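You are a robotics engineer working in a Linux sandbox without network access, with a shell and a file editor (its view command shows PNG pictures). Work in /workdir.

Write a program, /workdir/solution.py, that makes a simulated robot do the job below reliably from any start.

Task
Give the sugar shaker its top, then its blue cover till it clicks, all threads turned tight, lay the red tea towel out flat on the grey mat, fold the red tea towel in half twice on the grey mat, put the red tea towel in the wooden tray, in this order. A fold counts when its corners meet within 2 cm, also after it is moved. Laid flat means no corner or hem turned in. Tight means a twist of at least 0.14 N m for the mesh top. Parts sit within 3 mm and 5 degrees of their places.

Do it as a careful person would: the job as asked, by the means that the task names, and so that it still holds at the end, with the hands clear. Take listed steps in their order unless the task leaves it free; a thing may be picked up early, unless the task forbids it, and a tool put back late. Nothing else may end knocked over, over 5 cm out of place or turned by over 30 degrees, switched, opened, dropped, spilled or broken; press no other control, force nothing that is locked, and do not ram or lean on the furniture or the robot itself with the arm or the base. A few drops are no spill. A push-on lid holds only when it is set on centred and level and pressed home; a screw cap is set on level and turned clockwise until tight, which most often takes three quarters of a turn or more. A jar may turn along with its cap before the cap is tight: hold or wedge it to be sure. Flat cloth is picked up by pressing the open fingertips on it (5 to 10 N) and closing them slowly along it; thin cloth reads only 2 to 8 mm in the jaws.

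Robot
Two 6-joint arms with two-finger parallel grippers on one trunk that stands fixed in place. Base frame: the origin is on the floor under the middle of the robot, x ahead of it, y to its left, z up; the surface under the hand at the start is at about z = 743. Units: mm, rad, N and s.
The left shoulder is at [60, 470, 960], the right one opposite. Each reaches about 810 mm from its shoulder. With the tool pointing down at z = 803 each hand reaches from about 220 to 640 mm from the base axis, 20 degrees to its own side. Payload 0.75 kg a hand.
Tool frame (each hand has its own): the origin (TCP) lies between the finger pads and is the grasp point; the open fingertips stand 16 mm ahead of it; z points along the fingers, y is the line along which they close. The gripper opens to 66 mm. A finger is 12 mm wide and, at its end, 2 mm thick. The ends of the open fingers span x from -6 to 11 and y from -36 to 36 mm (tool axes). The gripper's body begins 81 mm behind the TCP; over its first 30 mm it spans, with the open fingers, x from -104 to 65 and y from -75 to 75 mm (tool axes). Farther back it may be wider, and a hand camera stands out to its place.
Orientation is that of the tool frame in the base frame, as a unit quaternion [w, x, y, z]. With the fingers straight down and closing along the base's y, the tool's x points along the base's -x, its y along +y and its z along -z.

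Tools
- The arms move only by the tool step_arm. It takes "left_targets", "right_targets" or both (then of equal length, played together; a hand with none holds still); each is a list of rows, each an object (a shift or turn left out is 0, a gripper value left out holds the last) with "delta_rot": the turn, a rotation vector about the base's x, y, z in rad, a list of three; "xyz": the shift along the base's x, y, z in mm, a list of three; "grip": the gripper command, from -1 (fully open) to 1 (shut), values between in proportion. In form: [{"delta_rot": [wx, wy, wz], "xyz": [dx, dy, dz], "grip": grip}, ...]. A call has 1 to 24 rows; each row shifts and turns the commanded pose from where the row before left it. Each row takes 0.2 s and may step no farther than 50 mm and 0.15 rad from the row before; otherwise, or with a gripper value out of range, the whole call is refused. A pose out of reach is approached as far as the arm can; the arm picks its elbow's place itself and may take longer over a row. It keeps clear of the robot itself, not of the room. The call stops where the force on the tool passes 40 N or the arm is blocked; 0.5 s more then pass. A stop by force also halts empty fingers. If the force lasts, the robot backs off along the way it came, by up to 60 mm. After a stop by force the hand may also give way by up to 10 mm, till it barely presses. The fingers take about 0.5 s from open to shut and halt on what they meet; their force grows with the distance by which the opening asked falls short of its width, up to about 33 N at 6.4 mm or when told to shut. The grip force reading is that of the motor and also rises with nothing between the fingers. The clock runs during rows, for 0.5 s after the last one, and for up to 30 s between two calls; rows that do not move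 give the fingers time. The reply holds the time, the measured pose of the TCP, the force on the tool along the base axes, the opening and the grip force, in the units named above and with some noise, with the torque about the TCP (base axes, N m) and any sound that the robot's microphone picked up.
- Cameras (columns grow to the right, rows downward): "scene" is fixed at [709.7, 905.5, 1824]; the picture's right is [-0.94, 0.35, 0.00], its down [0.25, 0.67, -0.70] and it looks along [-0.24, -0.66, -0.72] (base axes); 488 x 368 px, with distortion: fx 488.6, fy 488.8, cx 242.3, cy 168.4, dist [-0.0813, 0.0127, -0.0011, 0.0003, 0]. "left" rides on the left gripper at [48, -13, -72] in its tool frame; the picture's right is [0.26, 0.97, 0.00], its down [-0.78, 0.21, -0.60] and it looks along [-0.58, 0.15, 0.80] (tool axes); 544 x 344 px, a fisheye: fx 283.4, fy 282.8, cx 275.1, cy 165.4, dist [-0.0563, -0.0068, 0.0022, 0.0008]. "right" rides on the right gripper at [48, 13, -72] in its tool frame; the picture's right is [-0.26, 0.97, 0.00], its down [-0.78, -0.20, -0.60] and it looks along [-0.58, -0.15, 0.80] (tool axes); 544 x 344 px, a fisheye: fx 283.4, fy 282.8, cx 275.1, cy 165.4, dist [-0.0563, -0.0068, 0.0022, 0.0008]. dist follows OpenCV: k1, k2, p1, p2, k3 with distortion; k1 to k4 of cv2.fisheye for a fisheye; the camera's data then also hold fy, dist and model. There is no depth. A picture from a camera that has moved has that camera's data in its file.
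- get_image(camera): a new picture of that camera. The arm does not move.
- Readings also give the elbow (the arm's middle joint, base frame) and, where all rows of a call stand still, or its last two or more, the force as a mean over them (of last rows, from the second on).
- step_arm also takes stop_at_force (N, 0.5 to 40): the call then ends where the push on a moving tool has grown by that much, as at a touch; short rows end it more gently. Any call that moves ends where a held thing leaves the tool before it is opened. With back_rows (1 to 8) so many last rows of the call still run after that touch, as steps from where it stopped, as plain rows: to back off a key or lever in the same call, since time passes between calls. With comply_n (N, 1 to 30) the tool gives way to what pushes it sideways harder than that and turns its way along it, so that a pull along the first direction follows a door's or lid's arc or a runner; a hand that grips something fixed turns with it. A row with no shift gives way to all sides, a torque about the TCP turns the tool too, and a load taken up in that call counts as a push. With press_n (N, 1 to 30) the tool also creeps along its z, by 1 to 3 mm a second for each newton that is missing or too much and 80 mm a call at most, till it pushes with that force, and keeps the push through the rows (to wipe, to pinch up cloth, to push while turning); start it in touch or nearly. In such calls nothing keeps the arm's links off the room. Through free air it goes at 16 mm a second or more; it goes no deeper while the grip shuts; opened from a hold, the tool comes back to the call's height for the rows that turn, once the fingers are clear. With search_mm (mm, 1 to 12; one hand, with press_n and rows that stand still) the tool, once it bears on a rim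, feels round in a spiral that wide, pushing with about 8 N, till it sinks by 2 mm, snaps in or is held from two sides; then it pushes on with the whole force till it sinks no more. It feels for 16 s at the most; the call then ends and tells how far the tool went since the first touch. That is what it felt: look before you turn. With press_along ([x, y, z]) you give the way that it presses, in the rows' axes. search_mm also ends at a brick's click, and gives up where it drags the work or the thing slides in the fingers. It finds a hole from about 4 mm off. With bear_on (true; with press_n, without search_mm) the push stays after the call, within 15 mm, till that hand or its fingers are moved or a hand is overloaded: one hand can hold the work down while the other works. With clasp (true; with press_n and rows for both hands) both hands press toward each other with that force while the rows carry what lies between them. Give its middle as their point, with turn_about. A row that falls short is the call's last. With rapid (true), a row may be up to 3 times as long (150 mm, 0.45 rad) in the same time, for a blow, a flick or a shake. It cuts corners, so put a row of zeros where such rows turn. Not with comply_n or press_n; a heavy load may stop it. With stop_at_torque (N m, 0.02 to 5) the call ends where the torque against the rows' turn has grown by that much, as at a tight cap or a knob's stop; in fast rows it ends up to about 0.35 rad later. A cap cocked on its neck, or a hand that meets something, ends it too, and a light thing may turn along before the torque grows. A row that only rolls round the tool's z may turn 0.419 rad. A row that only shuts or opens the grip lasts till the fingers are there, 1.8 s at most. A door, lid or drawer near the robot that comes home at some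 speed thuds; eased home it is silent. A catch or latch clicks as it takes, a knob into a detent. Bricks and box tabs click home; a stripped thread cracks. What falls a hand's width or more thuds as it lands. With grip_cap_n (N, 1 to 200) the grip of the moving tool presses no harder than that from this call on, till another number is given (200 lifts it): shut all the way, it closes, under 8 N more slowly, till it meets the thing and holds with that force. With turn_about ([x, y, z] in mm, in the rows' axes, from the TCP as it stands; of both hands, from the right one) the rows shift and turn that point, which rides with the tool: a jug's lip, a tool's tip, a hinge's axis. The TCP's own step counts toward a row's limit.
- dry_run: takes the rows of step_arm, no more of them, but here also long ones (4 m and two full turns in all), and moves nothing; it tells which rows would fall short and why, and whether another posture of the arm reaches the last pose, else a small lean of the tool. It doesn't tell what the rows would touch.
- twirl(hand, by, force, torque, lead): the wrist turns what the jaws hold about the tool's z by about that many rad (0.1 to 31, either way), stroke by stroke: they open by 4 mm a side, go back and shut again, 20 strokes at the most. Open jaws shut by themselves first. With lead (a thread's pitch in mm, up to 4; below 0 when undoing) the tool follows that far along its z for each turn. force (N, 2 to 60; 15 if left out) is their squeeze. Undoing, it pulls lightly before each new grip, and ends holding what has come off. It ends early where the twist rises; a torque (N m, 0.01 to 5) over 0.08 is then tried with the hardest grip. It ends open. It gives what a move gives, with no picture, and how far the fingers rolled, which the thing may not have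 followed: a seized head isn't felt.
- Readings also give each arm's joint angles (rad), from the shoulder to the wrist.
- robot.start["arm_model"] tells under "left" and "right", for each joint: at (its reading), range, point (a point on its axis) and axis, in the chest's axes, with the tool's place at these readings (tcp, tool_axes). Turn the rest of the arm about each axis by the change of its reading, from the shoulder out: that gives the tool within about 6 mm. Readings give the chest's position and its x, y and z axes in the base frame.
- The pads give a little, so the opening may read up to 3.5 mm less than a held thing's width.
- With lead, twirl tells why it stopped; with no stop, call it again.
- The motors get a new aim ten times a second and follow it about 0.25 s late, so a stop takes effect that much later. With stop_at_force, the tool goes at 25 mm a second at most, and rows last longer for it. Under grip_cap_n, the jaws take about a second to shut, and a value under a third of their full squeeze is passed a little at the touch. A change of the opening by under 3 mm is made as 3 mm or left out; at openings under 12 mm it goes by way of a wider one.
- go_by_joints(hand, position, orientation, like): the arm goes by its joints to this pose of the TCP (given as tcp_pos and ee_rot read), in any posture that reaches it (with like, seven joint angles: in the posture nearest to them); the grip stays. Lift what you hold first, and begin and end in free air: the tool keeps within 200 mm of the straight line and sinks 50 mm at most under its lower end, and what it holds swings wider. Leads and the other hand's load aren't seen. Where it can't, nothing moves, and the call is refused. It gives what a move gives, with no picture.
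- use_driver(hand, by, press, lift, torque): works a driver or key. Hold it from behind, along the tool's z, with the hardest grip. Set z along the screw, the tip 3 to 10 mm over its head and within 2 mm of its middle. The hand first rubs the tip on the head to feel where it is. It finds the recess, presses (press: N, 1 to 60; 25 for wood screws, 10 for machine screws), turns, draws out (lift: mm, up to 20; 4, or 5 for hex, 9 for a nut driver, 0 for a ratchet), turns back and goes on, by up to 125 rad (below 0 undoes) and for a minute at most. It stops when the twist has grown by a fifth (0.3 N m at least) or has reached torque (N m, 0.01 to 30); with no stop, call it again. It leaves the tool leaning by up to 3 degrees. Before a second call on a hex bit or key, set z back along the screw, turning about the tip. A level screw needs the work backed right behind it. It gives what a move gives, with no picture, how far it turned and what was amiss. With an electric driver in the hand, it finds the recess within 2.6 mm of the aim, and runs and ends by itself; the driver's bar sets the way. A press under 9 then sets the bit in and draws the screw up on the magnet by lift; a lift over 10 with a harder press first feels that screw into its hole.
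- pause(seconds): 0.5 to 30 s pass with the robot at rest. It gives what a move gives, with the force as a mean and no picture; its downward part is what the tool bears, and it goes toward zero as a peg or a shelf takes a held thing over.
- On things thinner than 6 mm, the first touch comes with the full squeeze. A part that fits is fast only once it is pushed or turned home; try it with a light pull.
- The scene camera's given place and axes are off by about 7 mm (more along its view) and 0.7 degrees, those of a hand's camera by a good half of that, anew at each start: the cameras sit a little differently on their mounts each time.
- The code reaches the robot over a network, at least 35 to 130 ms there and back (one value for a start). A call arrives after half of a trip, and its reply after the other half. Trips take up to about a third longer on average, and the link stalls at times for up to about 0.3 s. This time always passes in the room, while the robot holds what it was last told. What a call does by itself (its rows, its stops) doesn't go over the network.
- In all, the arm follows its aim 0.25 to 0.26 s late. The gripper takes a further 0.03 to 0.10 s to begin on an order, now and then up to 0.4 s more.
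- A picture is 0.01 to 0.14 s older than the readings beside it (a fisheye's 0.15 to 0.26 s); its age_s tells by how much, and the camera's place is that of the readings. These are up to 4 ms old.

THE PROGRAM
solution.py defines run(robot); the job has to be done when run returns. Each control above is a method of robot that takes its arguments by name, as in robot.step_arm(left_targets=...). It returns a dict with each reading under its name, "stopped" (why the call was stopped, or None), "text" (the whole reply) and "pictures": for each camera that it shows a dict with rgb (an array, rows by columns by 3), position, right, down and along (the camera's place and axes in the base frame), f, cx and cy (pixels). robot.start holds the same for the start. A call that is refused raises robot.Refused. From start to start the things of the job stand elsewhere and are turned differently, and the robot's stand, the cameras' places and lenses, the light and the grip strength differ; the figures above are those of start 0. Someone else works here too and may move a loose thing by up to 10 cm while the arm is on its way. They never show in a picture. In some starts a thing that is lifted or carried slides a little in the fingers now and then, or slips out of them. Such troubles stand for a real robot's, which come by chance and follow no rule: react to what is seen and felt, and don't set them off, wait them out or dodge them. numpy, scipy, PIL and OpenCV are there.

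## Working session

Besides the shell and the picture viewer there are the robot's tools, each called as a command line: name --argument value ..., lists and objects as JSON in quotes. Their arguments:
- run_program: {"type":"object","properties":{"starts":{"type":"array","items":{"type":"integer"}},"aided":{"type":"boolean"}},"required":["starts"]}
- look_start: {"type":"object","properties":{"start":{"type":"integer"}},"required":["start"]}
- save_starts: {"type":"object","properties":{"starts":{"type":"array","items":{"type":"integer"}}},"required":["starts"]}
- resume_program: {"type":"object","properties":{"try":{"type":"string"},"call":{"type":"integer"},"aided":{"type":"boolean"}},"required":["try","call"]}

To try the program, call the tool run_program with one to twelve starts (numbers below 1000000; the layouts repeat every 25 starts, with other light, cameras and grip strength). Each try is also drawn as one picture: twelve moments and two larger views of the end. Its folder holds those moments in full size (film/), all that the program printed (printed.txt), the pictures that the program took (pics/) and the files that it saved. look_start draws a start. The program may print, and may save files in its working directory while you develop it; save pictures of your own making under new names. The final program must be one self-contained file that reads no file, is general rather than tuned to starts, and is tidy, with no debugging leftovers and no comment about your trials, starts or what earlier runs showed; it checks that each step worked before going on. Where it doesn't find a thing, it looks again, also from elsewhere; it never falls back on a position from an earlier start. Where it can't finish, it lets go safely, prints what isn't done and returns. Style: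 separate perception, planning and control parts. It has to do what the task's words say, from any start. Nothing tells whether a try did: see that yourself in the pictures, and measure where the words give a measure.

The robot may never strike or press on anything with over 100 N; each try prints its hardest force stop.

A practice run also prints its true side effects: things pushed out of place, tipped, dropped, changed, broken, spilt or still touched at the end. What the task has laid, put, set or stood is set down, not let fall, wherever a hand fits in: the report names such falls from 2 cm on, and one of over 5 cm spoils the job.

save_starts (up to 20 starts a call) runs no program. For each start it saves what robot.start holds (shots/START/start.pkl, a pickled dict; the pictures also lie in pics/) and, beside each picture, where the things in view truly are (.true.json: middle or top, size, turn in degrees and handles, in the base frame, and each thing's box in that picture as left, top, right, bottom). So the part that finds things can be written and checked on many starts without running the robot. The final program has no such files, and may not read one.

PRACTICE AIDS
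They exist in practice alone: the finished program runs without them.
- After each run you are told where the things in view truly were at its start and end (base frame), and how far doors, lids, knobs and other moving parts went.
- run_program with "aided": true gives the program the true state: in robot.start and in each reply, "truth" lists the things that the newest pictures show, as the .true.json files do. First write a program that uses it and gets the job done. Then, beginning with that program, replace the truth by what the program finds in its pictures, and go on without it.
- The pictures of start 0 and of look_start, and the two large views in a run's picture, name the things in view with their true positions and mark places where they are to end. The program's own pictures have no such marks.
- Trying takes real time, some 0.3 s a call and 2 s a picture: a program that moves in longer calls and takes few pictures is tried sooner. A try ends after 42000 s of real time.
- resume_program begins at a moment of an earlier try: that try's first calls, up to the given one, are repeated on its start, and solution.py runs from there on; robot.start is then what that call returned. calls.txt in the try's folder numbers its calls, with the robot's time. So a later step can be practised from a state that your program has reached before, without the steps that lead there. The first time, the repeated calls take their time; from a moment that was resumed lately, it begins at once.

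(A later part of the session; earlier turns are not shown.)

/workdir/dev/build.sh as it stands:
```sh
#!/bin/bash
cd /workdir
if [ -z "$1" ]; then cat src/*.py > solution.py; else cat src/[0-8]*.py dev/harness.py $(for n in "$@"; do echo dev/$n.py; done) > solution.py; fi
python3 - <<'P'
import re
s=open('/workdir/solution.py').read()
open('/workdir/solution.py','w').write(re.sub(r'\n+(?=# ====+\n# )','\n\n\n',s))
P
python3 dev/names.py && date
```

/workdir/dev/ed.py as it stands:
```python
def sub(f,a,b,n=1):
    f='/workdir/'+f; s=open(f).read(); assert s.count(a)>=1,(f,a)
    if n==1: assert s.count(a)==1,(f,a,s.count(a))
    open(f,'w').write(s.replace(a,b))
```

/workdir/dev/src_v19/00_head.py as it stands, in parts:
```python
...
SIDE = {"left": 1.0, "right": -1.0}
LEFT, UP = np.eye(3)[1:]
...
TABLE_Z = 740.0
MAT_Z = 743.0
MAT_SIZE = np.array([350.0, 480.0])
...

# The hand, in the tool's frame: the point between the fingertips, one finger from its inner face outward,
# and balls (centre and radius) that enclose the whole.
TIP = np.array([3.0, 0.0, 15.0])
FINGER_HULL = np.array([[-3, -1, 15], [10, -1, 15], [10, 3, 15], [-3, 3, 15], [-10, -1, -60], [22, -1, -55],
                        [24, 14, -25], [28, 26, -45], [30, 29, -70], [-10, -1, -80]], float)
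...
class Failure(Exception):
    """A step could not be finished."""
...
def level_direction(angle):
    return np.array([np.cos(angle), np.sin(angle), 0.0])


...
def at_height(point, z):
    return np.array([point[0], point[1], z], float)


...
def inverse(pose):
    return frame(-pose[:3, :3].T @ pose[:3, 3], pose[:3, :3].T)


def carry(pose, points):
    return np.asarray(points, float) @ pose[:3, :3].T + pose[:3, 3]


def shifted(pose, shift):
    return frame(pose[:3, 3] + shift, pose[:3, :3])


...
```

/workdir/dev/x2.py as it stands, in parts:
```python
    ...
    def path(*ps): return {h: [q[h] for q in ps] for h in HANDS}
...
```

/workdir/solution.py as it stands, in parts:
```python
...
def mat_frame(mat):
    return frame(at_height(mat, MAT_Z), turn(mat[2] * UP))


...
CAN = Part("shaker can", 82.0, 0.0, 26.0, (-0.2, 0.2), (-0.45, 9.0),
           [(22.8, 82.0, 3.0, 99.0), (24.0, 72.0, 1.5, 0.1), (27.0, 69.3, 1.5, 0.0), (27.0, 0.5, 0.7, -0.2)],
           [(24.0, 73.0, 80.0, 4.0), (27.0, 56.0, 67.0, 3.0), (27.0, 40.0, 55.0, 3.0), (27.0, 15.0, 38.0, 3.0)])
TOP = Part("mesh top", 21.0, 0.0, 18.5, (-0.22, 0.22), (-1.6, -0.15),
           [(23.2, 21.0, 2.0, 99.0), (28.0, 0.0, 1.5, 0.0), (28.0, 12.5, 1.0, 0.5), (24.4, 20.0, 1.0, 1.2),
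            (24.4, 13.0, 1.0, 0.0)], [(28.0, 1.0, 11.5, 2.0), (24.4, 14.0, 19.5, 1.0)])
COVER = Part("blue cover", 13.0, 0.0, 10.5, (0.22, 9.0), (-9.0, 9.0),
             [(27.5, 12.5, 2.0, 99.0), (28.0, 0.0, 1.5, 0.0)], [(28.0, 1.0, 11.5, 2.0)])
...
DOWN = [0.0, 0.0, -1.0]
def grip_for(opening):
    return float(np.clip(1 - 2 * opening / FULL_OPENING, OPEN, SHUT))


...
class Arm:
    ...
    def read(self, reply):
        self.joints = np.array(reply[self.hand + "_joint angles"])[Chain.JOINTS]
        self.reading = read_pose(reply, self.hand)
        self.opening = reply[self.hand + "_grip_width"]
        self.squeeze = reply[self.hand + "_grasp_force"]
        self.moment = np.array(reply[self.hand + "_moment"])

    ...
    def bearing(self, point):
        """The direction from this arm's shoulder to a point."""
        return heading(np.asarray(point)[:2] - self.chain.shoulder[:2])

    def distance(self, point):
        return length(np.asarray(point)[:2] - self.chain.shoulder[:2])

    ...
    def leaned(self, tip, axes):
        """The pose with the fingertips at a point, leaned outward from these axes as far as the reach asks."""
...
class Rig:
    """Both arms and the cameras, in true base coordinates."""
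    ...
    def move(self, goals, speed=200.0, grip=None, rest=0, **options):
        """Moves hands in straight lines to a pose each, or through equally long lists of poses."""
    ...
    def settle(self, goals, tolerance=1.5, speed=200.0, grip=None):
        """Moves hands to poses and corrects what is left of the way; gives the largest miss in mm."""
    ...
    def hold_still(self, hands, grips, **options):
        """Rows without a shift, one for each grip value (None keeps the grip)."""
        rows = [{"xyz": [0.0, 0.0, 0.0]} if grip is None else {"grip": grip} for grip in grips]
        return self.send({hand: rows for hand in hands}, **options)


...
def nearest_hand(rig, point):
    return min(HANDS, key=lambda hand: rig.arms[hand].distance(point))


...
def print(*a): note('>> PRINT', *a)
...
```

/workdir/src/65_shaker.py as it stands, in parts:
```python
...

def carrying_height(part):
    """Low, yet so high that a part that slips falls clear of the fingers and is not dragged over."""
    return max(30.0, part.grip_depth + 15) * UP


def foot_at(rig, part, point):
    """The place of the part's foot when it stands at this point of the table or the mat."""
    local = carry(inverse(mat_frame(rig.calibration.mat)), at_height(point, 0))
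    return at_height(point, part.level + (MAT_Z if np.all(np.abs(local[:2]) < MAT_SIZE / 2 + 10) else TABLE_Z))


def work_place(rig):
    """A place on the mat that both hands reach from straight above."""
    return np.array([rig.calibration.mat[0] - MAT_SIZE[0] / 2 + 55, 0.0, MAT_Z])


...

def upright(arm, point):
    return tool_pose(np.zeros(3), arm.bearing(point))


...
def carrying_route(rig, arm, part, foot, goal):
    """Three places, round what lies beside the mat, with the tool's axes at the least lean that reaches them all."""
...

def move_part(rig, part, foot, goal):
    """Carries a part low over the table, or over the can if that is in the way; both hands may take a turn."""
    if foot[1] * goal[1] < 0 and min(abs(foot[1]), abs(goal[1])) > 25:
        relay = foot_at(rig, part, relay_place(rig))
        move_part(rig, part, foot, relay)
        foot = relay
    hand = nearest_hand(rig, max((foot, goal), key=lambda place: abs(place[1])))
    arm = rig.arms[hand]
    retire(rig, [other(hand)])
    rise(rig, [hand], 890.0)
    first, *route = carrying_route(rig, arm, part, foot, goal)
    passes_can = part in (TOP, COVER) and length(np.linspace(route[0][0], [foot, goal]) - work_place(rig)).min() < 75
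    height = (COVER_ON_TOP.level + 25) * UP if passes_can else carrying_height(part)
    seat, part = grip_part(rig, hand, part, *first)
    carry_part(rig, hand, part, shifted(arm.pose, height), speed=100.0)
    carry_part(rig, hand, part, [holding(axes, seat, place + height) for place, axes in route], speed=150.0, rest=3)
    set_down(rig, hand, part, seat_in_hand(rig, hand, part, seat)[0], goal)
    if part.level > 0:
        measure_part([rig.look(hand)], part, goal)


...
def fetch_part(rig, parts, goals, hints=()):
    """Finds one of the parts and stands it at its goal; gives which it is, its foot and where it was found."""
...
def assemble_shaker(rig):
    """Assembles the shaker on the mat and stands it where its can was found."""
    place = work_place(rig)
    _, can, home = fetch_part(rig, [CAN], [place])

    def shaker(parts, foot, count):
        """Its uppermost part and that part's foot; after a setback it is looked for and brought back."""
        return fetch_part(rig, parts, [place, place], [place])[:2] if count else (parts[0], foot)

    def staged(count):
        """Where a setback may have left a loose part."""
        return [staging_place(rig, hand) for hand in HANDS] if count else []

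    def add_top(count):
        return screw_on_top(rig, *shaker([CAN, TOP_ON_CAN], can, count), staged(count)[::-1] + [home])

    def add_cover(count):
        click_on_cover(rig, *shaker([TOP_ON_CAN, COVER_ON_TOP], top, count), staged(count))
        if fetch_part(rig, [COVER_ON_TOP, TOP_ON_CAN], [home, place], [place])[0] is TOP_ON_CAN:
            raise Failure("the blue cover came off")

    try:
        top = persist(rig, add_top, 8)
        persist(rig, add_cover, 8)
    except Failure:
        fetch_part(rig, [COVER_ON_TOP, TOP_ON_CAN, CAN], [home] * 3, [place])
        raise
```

```bash
cd /workdir && python3 - <<'P'
import sys
sys.path.insert(0,'dev')
from ed import sub
f='src/65_shaker.py'
sub(f,'''def carrying_height(part):''','''EASY_REACH, GRIPPING_REACH = 690.0, 722.0


def carrying_height(part):''')
sub(f,'''def foot_at(rig, part, point):
    """The place of the part's foot when it stands at this point of the table or the mat."""
    local = carry(inverse(mat_frame(rig.calibration.mat)), at_height(point, 0))
    return at_height(point, part.level + (MAT_Z if np.all(np.abs(local[:2]) < MAT_SIZE / 2 + 10) else TABLE_Z))
''','''def beyond_mat(rig, point):
    """How far a point lies outside the mat's edges."""
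    return np.max(np.abs(carry(inverse(mat_frame(rig.calibration.mat)), point)[:2]) - MAT_SIZE / 2)


def foot_at(rig, part, point):
    """The place of the part's foot when it stands at this point of the table or the mat."""
    return at_height(point, part.level + (MAT_Z if beyond_mat(rig, point) < 10 else TABLE_Z))
''')
sub(f,'''def upright(arm, point):''','''def parking_place(rig, found):
    """Where the can was found, or as near to there as is clear of the mat and in easy reach."""
    arm = rig.arms[nearest_hand(rig, found)]
    off_corner = rig.calibration.mat[:2] + (MAT_SIZE / 2 + 55) * [1, SIDE[arm.hand]]
    for place in np.linspace(found, at_height(off_corner, TABLE_Z), 20):
        if arm.distance(place) < EASY_REACH and beyond_mat(rig, place) > 45:
            break
    return place


def upright(arm, point):''')
sub(f,'''def move_part(rig, part, foot, goal):''','''def draw_nearer(rig, hand, part, foot):
    """Drags a low part into easy reach with the fingertips on its upper face; gives the new place of its foot."""
    arm = rig.arms[hand]
    inward = -level_direction(arm.bearing(foot))
    touch = arm.leaned(foot + part.height * UP + 15 * inward, upright(arm, foot))
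    if carry(touch, HEEL)[2] < foot[2]:
        raise Failure(f"the {part.name} is out of reach")
    rig.settle({hand: [shifted(touch, 60 * UP + 30 * inward), shifted(touch, 10 * UP)]}, grip=grip_for(16.0))
    rig.move({hand: touch}, speed=40.0)
    rig.hold_still([hand], [None] * 4, press_n=4.0, press_along=DOWN)
    start = arm.position
    rig.move({hand: shifted(arm.pose, (arm.distance(foot) - EASY_REACH + 10) * inward)}, speed=40.0, press_n=4.0,
             press_along=DOWN)
    foot = at_height(foot + arm.position - start, foot[2])
    rig.move({hand: shifted(arm.pose, 60 * UP)}, speed=80.0)
    return foot


def move_part(rig, part, foot, goal):''')
sub(f,'''    first, *route = carrying_route(rig, arm, part, foot, goal)
''','''    if part in (TOP, COVER) and arm.distance(foot) > GRIPPING_REACH:
        foot = draw_nearer(rig, hand, part, foot)
    first, *route = carrying_route(rig, arm, part, foot, goal)
''')
sub(f,'''    """Assembles the shaker on the mat and stands it where its can was found."""
    place = work_place(rig)
    _, can, home = fetch_part(rig, [CAN], [place])
''','''    """Assembles the shaker on the mat and takes it back to where its can was found."""
    place = work_place(rig)
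    _, can, found = fetch_part(rig, [CAN], [place])
    home = parking_place(rig, found)
''')
sub('src/00_head.py','''# The hand, in the tool's frame: the point between the fingertips, one finger from its inner face outward,
# and balls (centre and radius) that enclose the whole.
TIP = np.array([3.0, 0.0, 15.0])
''','''# The hand, in the tool's frame: the point between the fingertips, the edge of its body that sinks when it leans,
# one finger from its inner face outward, and balls (centre and radius) that enclose the whole.
TIP = np.array([3.0, 0.0, 15.0])
HEEL = np.array([65.0, 0.0, -81.0])
''')
P
grep -n "foot_at(" src/*.py | grep -v 65_shaker; for r in 126 127 128 129 130; do echo == $r; head -3 runs/${r}_start362/calls.txt | cut -c1-150; tail -12 runs/${r}_start362/solution.py; done 2>&1 | tail -70
```

```text
    for h in (15, 8, 3):
        rig.settle({hand: shifted(pose, h * UP)}, speed=80.0, tolerance=2.5); note('>>', h, arm.tip - foot, arm.joints.round(3).tolist()); snap(rig, 'h', hand)
    r = robot.dry_run(left_targets=[{'xyz': (5 * out).tolist()}] * 10); note('>>', r['text'])
    rig.hold_still([hand], [None] * 3, press_n=4.0, press_along=DOWN); note('>> pressed', arm.tip - foot, arm.joints.round(3).tolist()); snap(rig, 'p', hand)
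    slide_fingers(rig, {hand: -70 * out}, 14.0, 14.0, 4.0); note('>> slid', arm.tip - foot, arm.joints.round(3).tolist()); snap(rig, 's', hand)
    rig.move({hand: shifted(arm.pose, 50 * UP)}); snap(rig, 'u', hand)
== 127
1 1.4 s step_arm
2 2.6 s pause
3 2.7 s get_image
hook('put_towel_down')
_note = Rig.note
def _limited(self, reply):
    if STATE['t'] > LIMIT: raise KeyboardInterrupt('time')
    return _note(self, reply)
Rig.note = _limited
hook('stacked_tips', lambda r, *a: f"GAP {length(r[:, None] - r).max():.0f} true {spread4() if STATE['truth'] else ''}")
LIMIT = 900
for _n in ('move_part', 'touch_down', 'slide_fingers', 'draw_nearer'): hook(_n, lambda r, rig, *a: (snap(rig, 'x', 'left'), str(rig.arms['left'].tip) + str(rig.arms['left'].joints.round(3).tolist()) + str(thing('blue cover')['centre']))[1])
def experiment(robot):
    rig = resumed(robot, '125_start362'); arm = rig.arms['left']; hand = 'left'
    fetch_part(rig, [COVER], staging_place(rig, 'left'), [np.array([800., 360, 740])])
== 128
1 1.4 s step_arm
2 2.6 s pause
3 2.7 s get_image
hook('put_towel_down')
_note = Rig.note
def _limited(self, reply):
    if STATE['t'] > LIMIT: raise KeyboardInterrupt('time')
    return _note(self, reply)
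Rig.note = _limited
hook('stacked_tips', lambda r, *a: f"GAP {length(r[:, None] - r).max():.0f} true {spread4() if STATE['truth'] else ''}")
LIMIT = 900
for _n in ('move_part', 'release_part', 'draw_nearer'): hook(_n, lambda r, rig, *a: (snap(rig, 'x', 'left'), str(rig.arms['left'].tip) + str(rig.arms['left'].joints.round(3).tolist()) + str(thing('blue cover')['centre']))[1])
def experiment(robot):
    rig = resumed(robot, '125_start362'); arm = rig.arms['left']; hand = 'left'
    fetch_part(rig, [COVER], staging_place(rig, 'left'), [np.array([800., 360, 740])])
== 129
1 1.4 s step_arm
2 2.6 s pause
3 2.7 s get_image
    rig = resumed(robot, '125_start362'); arm = rig.arms['left']; hand = 'left'
    def st(tag): snap(rig, tag, hand); note('>>', tag, arm.tip - foot, arm.joints.round(3).tolist(), thing('blue cover')['centre'], thing('blue cover')['tilt'])
    for lean, tilt, opening, short, force in ((0.9, 0.0, 0.0, 14, 6), (0.9, 0.2, 44.0, 14, 6), (0.75, 0.0, 0.0, 20, 5)):
        part, foot = find_part(rig, [COVER], [np.array([800., 360, 740])])
        out, axes = level_direction(arm.bearing(foot)), tilted(arm.bearing(foot), tilt, lean)
        pose = tip_pose(foot + (part.height + 4) * UP - short * out, axes)
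        pose = shifted(pose, -np.sign(axes[2, 1]) * opening / 2 * axes[:, 1])
        touch_down(rig, {hand: pose}, opening, force); rig.hold_still([hand], [None] * 5, press_n=force, press_along=DOWN); st('down')
        for k in range(3):
            slide_fingers(rig, {hand: -8 * out}, opening, opening, force, 4); st('slid')
        rig.move({hand: shifted(arm.pose, 50 * UP)}); st('up')
        if thing('blue cover')['centre'][0] < 795: break
== 130
1 1.4 s step_arm
2 2.6 s pause
3 2.7 s get_image
    def st(tag): snap(rig, tag, hand); note('>>', tag, arm.tip - foot, arm.joints.round(3).tolist(), thing('blue cover')['centre'], thing('blue cover')['tilt'], arm.opening)
    part, foot = find_part(rig, [COVER], [np.array([800., 360, 740])])
    out, axes = level_direction(arm.bearing(foot)), tool_pose(np.zeros(3), arm.bearing(foot), 1.0)
    pose = grasp_pose(part, foot - 12 * out, axes)
    rig.move({hand: shifted(pose, 50 * UP - 20 * out)}, grip=OPEN)
    rig.settle({hand: shifted(pose, 6 * UP - 20 * out)}, tolerance=2.5, speed=100.0)
    foot = at_height(measure_part([rig.look(hand)], part, foot)[:3, 3], foot[2]); note('>>', foot)
    pose = grasp_pose(part, foot - 11 * out, axes)
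    rig.settle({hand: pose}, tolerance=1.0, speed=50.0); st('there')
    for o in (60, 56, 52, 48):
        rig.hold_still([hand], [grip_for(o)]); st('closing')
    rig.move({hand: shifted(arm.pose, -50 * out + 4 * UP)}, speed=50.0); st('drawn')
```

```bash
cd /workdir && for r in 126 127 128 129 130; do echo == $r; grep ">>" runs/${r}_start362/log.txt | cut -c1-210 | head -24; done; grep "press_n" runs/129_start362/log.txt | cut -c1-330 | head -8
```

```text
== 126
[5 227s] >> foot [804.8 366.5 740. ] 752.0560218494364
[10 235s] >> 15 [ 1.4 -2.1 30.4] [0.136, 1.194, 0.833, 0.04, 0.08, -0.033]
[13 238s] >> 8 [-0.   0.2 21.6] [0.134, 1.208, 0.834, -0.002, 0.068, 0.01]
[18 243s] >> 3 [ 0.6  0.2 18.8] [0.134, 1.218, 0.824, -0.021, 0.068, 0.028]
[20 243s] >> left hand would fall short: row 2, 3, 4, 5, 6, 7, 8, 9, 10 (row 2: joint 2 at its end (1 is at the shoulder); short by 4.0 mm and 0.0 rad; no clear posture reaches the last pose from here)
[21 245s] >> pressed [ 0.9  0.2 19.3] [0.134, 1.218, 0.822, -0.019, 0.068, 0.026]
[24 249s] >> slid [-60.6   7.    6.6] [0.134, 1.035, 1.304, 0.003, -0.264, 0.009]
== 127
[13 237s] >> < touch_down [799.7 366.  759.1][0.136, 1.189, 0.897, 0.066, 0.005, -0.058][804.0, 362.0, 746.0]
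[16 242s] >> < slide_fingers [732.4 374.7 747.6][0.136, 1.004, 1.381, 0.017, -0.319, -0.003][804.0, 362.0, 746.0]
[19 244s] >> < draw_nearer [726.3 371.8 795. ][0.14, 0.869, 1.445, -0.019, -0.22, 0.024][804.0, 362.0, 746.0]
[28 255s] >> < move_part FAILED the blue cover is out of reach
[28 255s] >> PRINT Setback: the blue cover is out of reach
[38 268s] >> < touch_down [797.3 368.1 759.3][0.133, 1.178, 0.916, 0.059, 0.002, -0.049][804.0, 362.0, 746.0]
[41 273s] >> < slide_fingers [733.6 376.8 747.1][0.131, 1.007, 1.374, 0.007, -0.307, 0.014][804.0, 362.0, 746.0]
[44 276s] >> < draw_nearer [727.6 377.9 791.5][0.131, 0.878, 1.436, 0.002, -0.211, 0.012][804.0, 362.0, 746.0]
[53 286s] >> < move_part FAILED the blue cover is out of reach
[53 286s] >> PRINT Setback: the blue cover is out of reach
[65 302s] >> < touch_down [796.  366.4 758.9][0.136, 1.173, 0.932, -0.007, -0.017, 0.017][804.0, 362.0, 746.0]
[68 306s] >> < slide_fingers [732.3 373.9 747.3][0.136, 1.004, 1.379, 0.005, -0.314, 0.014][804.0, 362.0, 746.0]
[71 309s] >> < draw_nearer [724.9 374.5 792.7][0.136, 0.869, 1.447, 0.0, -0.211, 0.007][804.0, 362.0, 746.0]
[80 320s] >> < move_part FAILED the blue cover is out of reach
[80 320s] >> PRINT Setback: the blue cover is out of reach
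[90 333s] >> < touch_down [798.  367.9 758.9][0.133, 1.182, 0.913, 0.021, -0.002, -0.01][804.0, 362.0, 746.0]
[93 338s] >> < slide_fingers [732.5 377.1 746.9][0.131, 1.004, 1.379, -0.002, -0.309, 0.017][803.0, 362.0, 746.0]
[96 340s] >> < draw_nearer [726.8 381.1 794.4][0.126, 0.867, 1.445, -0.005, -0.209, 0.012][803.0, 362.0, 746.0]
[105 352s] >> < move_part FAILED the blue cover is out of reach
[105 352s] >> PRINT Setback: the blue cover is out of reach
[116 366s] >> < touch_down [798.  367.8 758.9][0.133, 1.182, 0.909, 0.037, 0.007, -0.026][803.0, 362.0, 746.0]
[119 368s] >> < slide_fingers [797.7 368.  758.6][0.133, 1.18, 0.92, 0.035, -0.014, -0.031][803.0, 362.0, 746.0]
[122 371s] >> < draw_nearer [795.  368.1 808. ][0.133, 1.059, 0.972, 0.091, 0.08, -0.087][803.0, 362.0, 746.0]
[127 378s] >> < move_part FAILED the blue cover is out of reach
== 128
[15 242s] >> < release_part [692.8 381.  772. ][0.14, 0.829, 1.573, 0.087, -0.227, -0.077][820.0, 361.0, 746.0]
[16 242s] >> < draw_nearer [692.8 381.  772. ][0.14, 0.829, 1.573, 0.087, -0.227, -0.077][820.0, 361.0, 746.0]
[21 249s] >> < move_part FAILED the blue cover is out of reach
[21 249s] >> PRINT Setback: the blue cover is out of reach
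[36 271s] >> < release_part [686.  382.6 773.3][0.134, 0.81, 1.607, 0.024, -0.237, -0.016][820.0, 361.0, 746.0]
[37 271s] >> < draw_nearer [686.  382.6 773.3][0.134, 0.81, 1.607, 0.024, -0.237, -0.016][820.0, 361.0, 746.0]
[42 278s] >> < move_part FAILED the blue cover is out of reach
[42 278s] >> PRINT Setback: the blue cover is out of reach
[54 298s] >> < release_part [685.8 385.4 770.7][0.129, 0.815, 1.609, 0.016, -0.246, -0.01][820.0, 361.0, 746.0]
[55 298s] >> < draw_nearer [685.8 385.4 770.7][0.129, 0.815, 1.609, 0.016, -0.246, -0.01][820.0, 361.0, 746.0]
[60 305s] >> < move_part FAILED the blue cover is out of reach
[60 305s] >> PRINT Setback: the blue cover is out of reach
[75 327s] >> < release_part [690.3 381.7 778.7][0.133, 0.808, 1.593, -0.007, -0.232, 0.014][820.0, 361.0, 746.0]
[76 327s] >> < draw_nearer [690.3 381.7 778.7][0.133, 0.808, 1.593, -0.007, -0.232, 0.014][820.0, 361.0, 746.0]
[81 333s] >> < move_part FAILED the blue cover is out of reach
[81 333s] >> PRINT Setback: the blue cover is out of reach
[94 353s] >> < release_part [682.9 384.6 774. ][0.131, 0.801, 1.625, 0.002, -0.248, -0.005][820.0, 361.0, 746.0]
[95 353s] >> < draw_nearer [682.9 384.6 774. ][0.131, 0.801, 1.625, 0.002, -0.248, -0.005][820.0, 361.0, 746.0]
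[100 360s] >> < move_part FAILED the blue cover is out of reach
[100 360s] >> PRINT Setback: the blue cover is out of reach
== 129
[12 236s] >> down [-8.1  0.7 18.4] [0.133, 1.194, 0.808, 0.035, 0.211, -0.03] [804.0, 362.0, 746.0] 0
[15 239s] >> slid [-12.    0.8  18.3] [0.133, 1.171, 0.867, 0.047, 0.155, -0.04] [804.0, 362.0, 746.0] 0
[18 242s] >> slid [-18.7   1.7  18.2] [0.133, 1.14, 0.937, 0.063, 0.113, -0.058] [804.0, 362.0, 747.0] 0
[21 246s] >> slid [-31.7   3.1   5.7] [0.134, 1.121, 1.012, 0.089, 0.084, -0.084] [805.0, 362.0, 746.0] 0
[24 248s] >> up [-34.6   4.   53.6] [0.133, 1.007, 1.054, 0.042, 0.176, -0.035] [805.0, 362.0, 746.0] 0
[36 263s] >> down [-13.2 -22.4  13.5] [0.22, 1.218, 0.785, -0.71, 0.276, 0.579] [805.0, 362.0, 746.0] 0
[39 267s] >> slid [-16.8 -22.   12.9] [0.22, 1.197, 0.843, -0.86, 0.236, 0.719] [805.0, 362.0, 746.0] 0
[42 270s] >> slid [-23.4 -20.3  12.9] [0.22, 1.166, 0.915, -1.025, 0.211, 0.885] [805.0, 362.0, 747.0] 0
[45 273s] >> slid [-30.9 -18.4  10. ] [0.22, 1.14, 0.979, -1.192, 0.194, 1.091] [804.0, 362.0, 746.0] 0
[48 276s] >> up [-43.  -16.5  45.1] [0.218, 1.018, 1.077, -0.899, 0.22, 0.782] [804.0, 362.0, 746.0] 0
[60 290s] >> down [-16.1   2.6  17.9] [0.133, 1.222, 0.66, 0.021, 0.49, -0.012] [807.0, 362.0, 746.0] 0
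[63 294s] >> slid [-21.1   3.2  18.4] [0.133, 1.18, 0.756, 0.021, 0.421, -0.012] [803.0, 363.0, 757.0] 23
[66 297s] >> slid [-31.3   4.3  12.1] [0.133, 1.145, 0.845, 0.023, 0.379, -0.014] [794.0, 364.0, 765.0] 49
[69 300s] >> slid [-37.3   5.2   5.4] [0.133, 1.127, 0.911, 0.026, 0.321, -0.019] [815.0, 365.0, 746.0] 0
[72 302s] >> up [-41.6   6.5  49.8] [0.133, 1.026, 0.942, 0.021, 0.419, -0.012] [815.0, 365.0, 746.0] 0
== 130
[10 233s] >> [808.5 364.7 740. ]
[15 240s] >> there [-0.7 -1.2 25.5] [0.136, 1.216, 0.792, 0.033, 0.112, -0.031] [804.0, 362.0, 746.0] 0 65.7
[18 242s] >> closing [-0.5  0.  25.6] [0.136, 1.216, 0.792, 0.003, 0.11, -0.005] [804.0, 362.0, 746.0] 0 60.0
[21 244s] >> closing [-0.7 -0.2 25.4] [0.136, 1.216, 0.792, 0.01, 0.112, -0.012] [804.0, 362.0, 746.0] 0 55.9
[24 246s] >> closing [-0.3 -0.7 26.3] [0.136, 1.216, 0.792, 0.021, 0.106, -0.023] [804.0, 362.0, 746.0] 0 52.1
[27 249s] >> closing [-0.4 -0.9 26. ] [0.136, 1.216, 0.792, 0.042, 0.108, -0.047] [804.0, 362.0, 746.0] 0 47.9
[30 252s] >> drawn [-52.    6.5  26.3] [0.136, 1.016, 1.227, 0.002, -0.124, -0.005] [804.0, 362.0, 746.0] 0 47.9
[9 233s]    . step_arm {'press_n': 6, 'press_along': [0.0, 0.0, -1.0]} [3] 1.6s l p[784.7, 371.1, 770.3] F[-11.3, 1.3, 6.7] M[0.04, 0.14, 0.0] w0.0 g20.1 
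[10 235s]    . step_arm {'press_n': 6, 'press_along': [0.0, 0.0, -1.0]} [5] 2.0s l p[786.9, 371.0, 770.1] F[-3.5, -0.4, 6.2] M[0.06, 0.13, -0.02] w0.0 g19.3 
[13 238s]    . step_arm {'press_n': 6, 'press_along': [0.0, 0.0, -1.0]} [6] 2.3s l p[782.8, 371.4, 769.8] F[10.5, -1.1, 8.5] M[0.05, 0.12, -0.01] w0.0 g19.8 
[16 241s]    . step_arm {'press_n': 6, 'press_along': [0.0, 0.0, -1.0]} [6] 2.1s l p[776.0, 372.5, 769.7] F[10.4, -1.6, 8.7] M[0.06, 0.09, -0.04] w0.0 g19.9 
[19 244s]    . step_arm {'press_n': 6, 'press_along': [0.0, 0.0, -1.0]} [6] 1.8s l p[763.3, 374.0, 757.4] F[7.7, -0.4, 3.2] M[0.06, 0.13, -0.01] w0.0 g20.4 
[33 261s]    . step_arm {'press_n': 6, 'press_along': [0.0, 0.0, -1.0]} [3] 1.4s l p[781.1, 345.7, 764.1] F[-6.6, 1.3, 7.1] M[0.11, 0.05, 0.14] w44.1 g0.7 
[34 262s]    . step_arm {'press_n': 6, 'press_along': [0.0, 0.0, -1.0]} [5] 1.5s l p[782.0, 345.2, 764.1] F[2.5, -0.9, 4.1] M[0.11, 0.11, 0.12] w44.1 g0.6 left hand out of reach, approached as far as the arm can: row 4 (row 4: joint 2 at its end (1 is at the shoulder); short by 0.0 mm and 0.0 rad) 
[37 265s]    . step_arm {'press_n': 6, 'press_along': [0.0, 0.0, -1.0]} [6] 2.2s l p[778.2, 345.9, 763.2] F[1.5, -2.0, 11.4] M[0.38, -0.02, 0.11] w44.5 g1.6 
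```

```bash
cd /workdir && cp dev/src_v19/00_head.py src/00_head.py && python3 - <<'P'
import sys,re
sys.path.insert(0,'dev')
from ed import sub
f='src/65_shaker.py'
s=open(f).read()
a=s.index('def draw_nearer'); b=s.index('def move_part')
open(f,'w').write(s[:a]+s[b:])
sub(f,'''    if part in (TOP, COVER) and arm.distance(foot) > GRIPPING_REACH:
        foot = draw_nearer(rig, hand, part, foot)
''','')
sub(f,'EASY_REACH, GRIPPING_REACH = 690.0, 722.0','EASY_REACH = 695.0')
P
diff -r dev/src_v19 src; dev/build.sh; awk 'length>120' solution.py; wc -l solution.py; grep -n "def mat_frame" -A3 src/*.py; python3 - <<'P'
import sys; sys.path.insert(0,'/workdir')
import solution as S, numpy as np, pickle, types
d=pickle.load(open('/workdir/runs/139_start445/cal.pkl','rb'))
rig=S.Rig(types.SimpleNamespace(start=d['start'])); rig.calibration.mat=d['mat']; print(d['mat'])
for p in ([713,-286],[801,-323],[610,-200],[740,-160],[610,-385],[669,-512],[560,-330]):
    print(p, S.parking_place(rig,np.array(p+[740.])).round(), S.foot_at(rig,S.CAN,np.array(p+[740.])))
P
```

```text
diff -r dev/src_v19/30_part_vision.py src/30_part_vision.py
23a24
> SIDE_ON_FIT = 0.33
diff -r dev/src_v19/50_control.py src/50_control.py
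9a10
> DOWN = [0.0, 0.0, -1.0]
diff -r dev/src_v19/65_shaker.py src/65_shaker.py
5a6,8
> EASY_REACH = 695.0
> 
> 
10a14,18
> def beyond_mat(rig, point):
>     """How far a point lies outside the mat's edges."""
>     return np.max(np.abs(carry(inverse(mat_frame(rig.calibration.mat)), point)[:2]) - MAT_SIZE / 2)
> 
> 
13,14c21
<     local = carry(inverse(mat_frame(rig.calibration.mat)), at_height(point, 0))
<     return at_height(point, part.level + (MAT_Z if np.all(np.abs(local[:2]) < MAT_SIZE / 2 + 10) else TABLE_Z))
---
>     return at_height(point, part.level + (MAT_Z if beyond_mat(rig, point) < 10 else TABLE_Z))
30a38,47
> def parking_place(rig, found):
>     """Where the can was found, or as near to there as is clear of the mat and in easy reach."""
>     arm = rig.arms[nearest_hand(rig, found)]
>     off_corner = rig.calibration.mat[:2] + (MAT_SIZE / 2 + 55) * [1, SIDE[arm.hand]]
>     for place in np.linspace(found, at_height(off_corner, TABLE_Z), 20):
>         if arm.distance(place) < EASY_REACH and beyond_mat(rig, place) > 45:
>             break
>     return place
> 
> 
69a87
>     """The frame of a part whose place is nearly known; less of its outline is asked of a view from the side."""
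71c89,90
<     if score < GOOD_FIT:
---
>     steepness = max(unit(camera.position - foot - part.height * UP)[2] for camera in cameras)
>     if score < np.interp(steepness, (0.2, 0.6), (SIDE_ON_FIT, GOOD_FIT)):
148a168,180
> def lower_till_borne(rig, hand):
>     """Lowers a hand till what it holds stands on something; gives how far it sank."""
>     arm = rig.arms[hand]
>     heights = [arm.position[2]]
>     for _ in range(3):
>         rig.hold_still([hand], [None] * 12, press_n=5.0, press_along=DOWN)
>         heights.append(arm.position[2])
>         if heights[-2] - heights[-1] < 4:
>             break
>     rig.move({hand: arm.pose})
>     return heights[0] - heights[-1]
> 
> 
152a185,186
>     if part.level > 0 and lower_till_borne(rig, hand) > 15:
>         raise Failure(f"the can is no longer under the {part.name}")
162a197
>     twist = -0.3 if length((near - relay_place(rig))[:2]) < 30 else 0.7
164c199
<         ends = [arm.bearing(near) + SIDE[arm.hand] * 0.7 * (lean > 0.5), arm.bearing(far)]
---
>         ends = [arm.bearing(near) + SIDE[arm.hand] * twist * (lean > 0.5), arm.bearing(far)]
191a227,228
>     if part.level > 0:
>         measure_part([rig.look(hand)], part, goal)
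218,223c255
<             for _ in range(3):
<                 before = arm.position[2]
<                 rig.hold_still([arm.hand], [None] * 12, press_n=5.0, press_along=[0.0, 0.0, -1.0])
<                 if before - arm.position[2] < 4:
<                     break
<             rig.move({arm.hand: arm.pose})
---
>             lower_till_borne(rig, arm.hand)
279,280c311,312
< def fetch_part(rig, parts, goal, hints=()):
<     """Finds one of the parts and stands it at the goal; gives which it is, its foot and where it was found."""
---
> def fetch_part(rig, parts, goals, hints=()):
>     """Finds one of the parts and stands it at its goal; gives which it is, its foot and where it was found."""
287a320
>         goal = foot_at(rig, part, goals[parts.index(part)])
289,290c322,323
<             move_part(rig, part, foot, foot_at(rig, part, goal))
<             foot = foot_at(rig, part, goal)
---
>             move_part(rig, part, foot, goal)
>             foot = goal
391c424
<         seat = set_on(rig, hand, TOP, fetch_part(rig, [TOP], staging, hints)[1], CAN, foot, WOUND_BACK)
---
>         seat = set_on(rig, hand, TOP, fetch_part(rig, [TOP], [staging], hints)[1], CAN, foot, WOUND_BACK)
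438c471
<         cover = fetch_part(rig, [COVER], staging_place(rig, hand), hints)[1]
---
>         cover = fetch_part(rig, [COVER], [staging_place(rig, hand)], hints)[1]
457c490
<     """Assembles the shaker on the mat and stands it where its can was found."""
---
>     """Assembles the shaker on the mat and takes it back to where its can was found."""
459c492,493
<     _, can, home = fetch_part(rig, [CAN], place)
---
>     _, can, found = fetch_part(rig, [CAN], [place])
>     home = parking_place(rig, found)
463c497
<         return fetch_part(rig, parts, place, [place])[:2] if count else (parts[0], foot)
---
>         return fetch_part(rig, parts, [place, place], [place])[:2] if count else (parts[0], foot)
473a508,509
>         if fetch_part(rig, [COVER_ON_TOP, TOP_ON_CAN], [home, place], [place])[0] is TOP_ON_CAN:
>             raise Failure("the blue cover came off")
478,479c514,516
<     finally:
<         fetch_part(rig, [COVER_ON_TOP, TOP_ON_CAN, CAN], home, [place])
---
>     except Failure:
>         fetch_part(rig, [COVER_ON_TOP, TOP_ON_CAN, CAN], [home] * 3, [place])
>         raise
diff -r dev/src_v19/68_cloth.py src/68_cloth.py
9d8
< DOWN = [0.0, 0.0, -1.0]
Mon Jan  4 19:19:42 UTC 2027
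2479 solution.py
src/10_camera.py:166:def mat_frame(mat):
src/10_camera.py-167-    return frame(at_height(mat, MAT_Z), turn(mat[2] * UP))
src/10_camera.py-168-
src/10_camera.py-169-
[ 4.49734521e+02 -6.62525398e+01 -1.11288442e-02]
[713, -286] [ 713. -286.  740.] [ 713. -286.  740.]
[801, -323] [ 737. -343.  740.] [ 801. -323.  740.]
[610, -200] [ 669. -336.  740.] [ 610. -200.  743.]
[740, -160] [ 715. -245.  740.] [ 740. -160.  740.]
[610, -385] [ 610. -385.  740.] [ 610. -385.  740.]
[669, -512] [ 669. -512.  740.] [ 669. -512.  740.]
[560, -330] [ 655. -355.  740.] [ 560. -330.  740.]
```

```bash
cd /workdir && cp solution.py dev/clean_142.py
```

```text
(no output)
```

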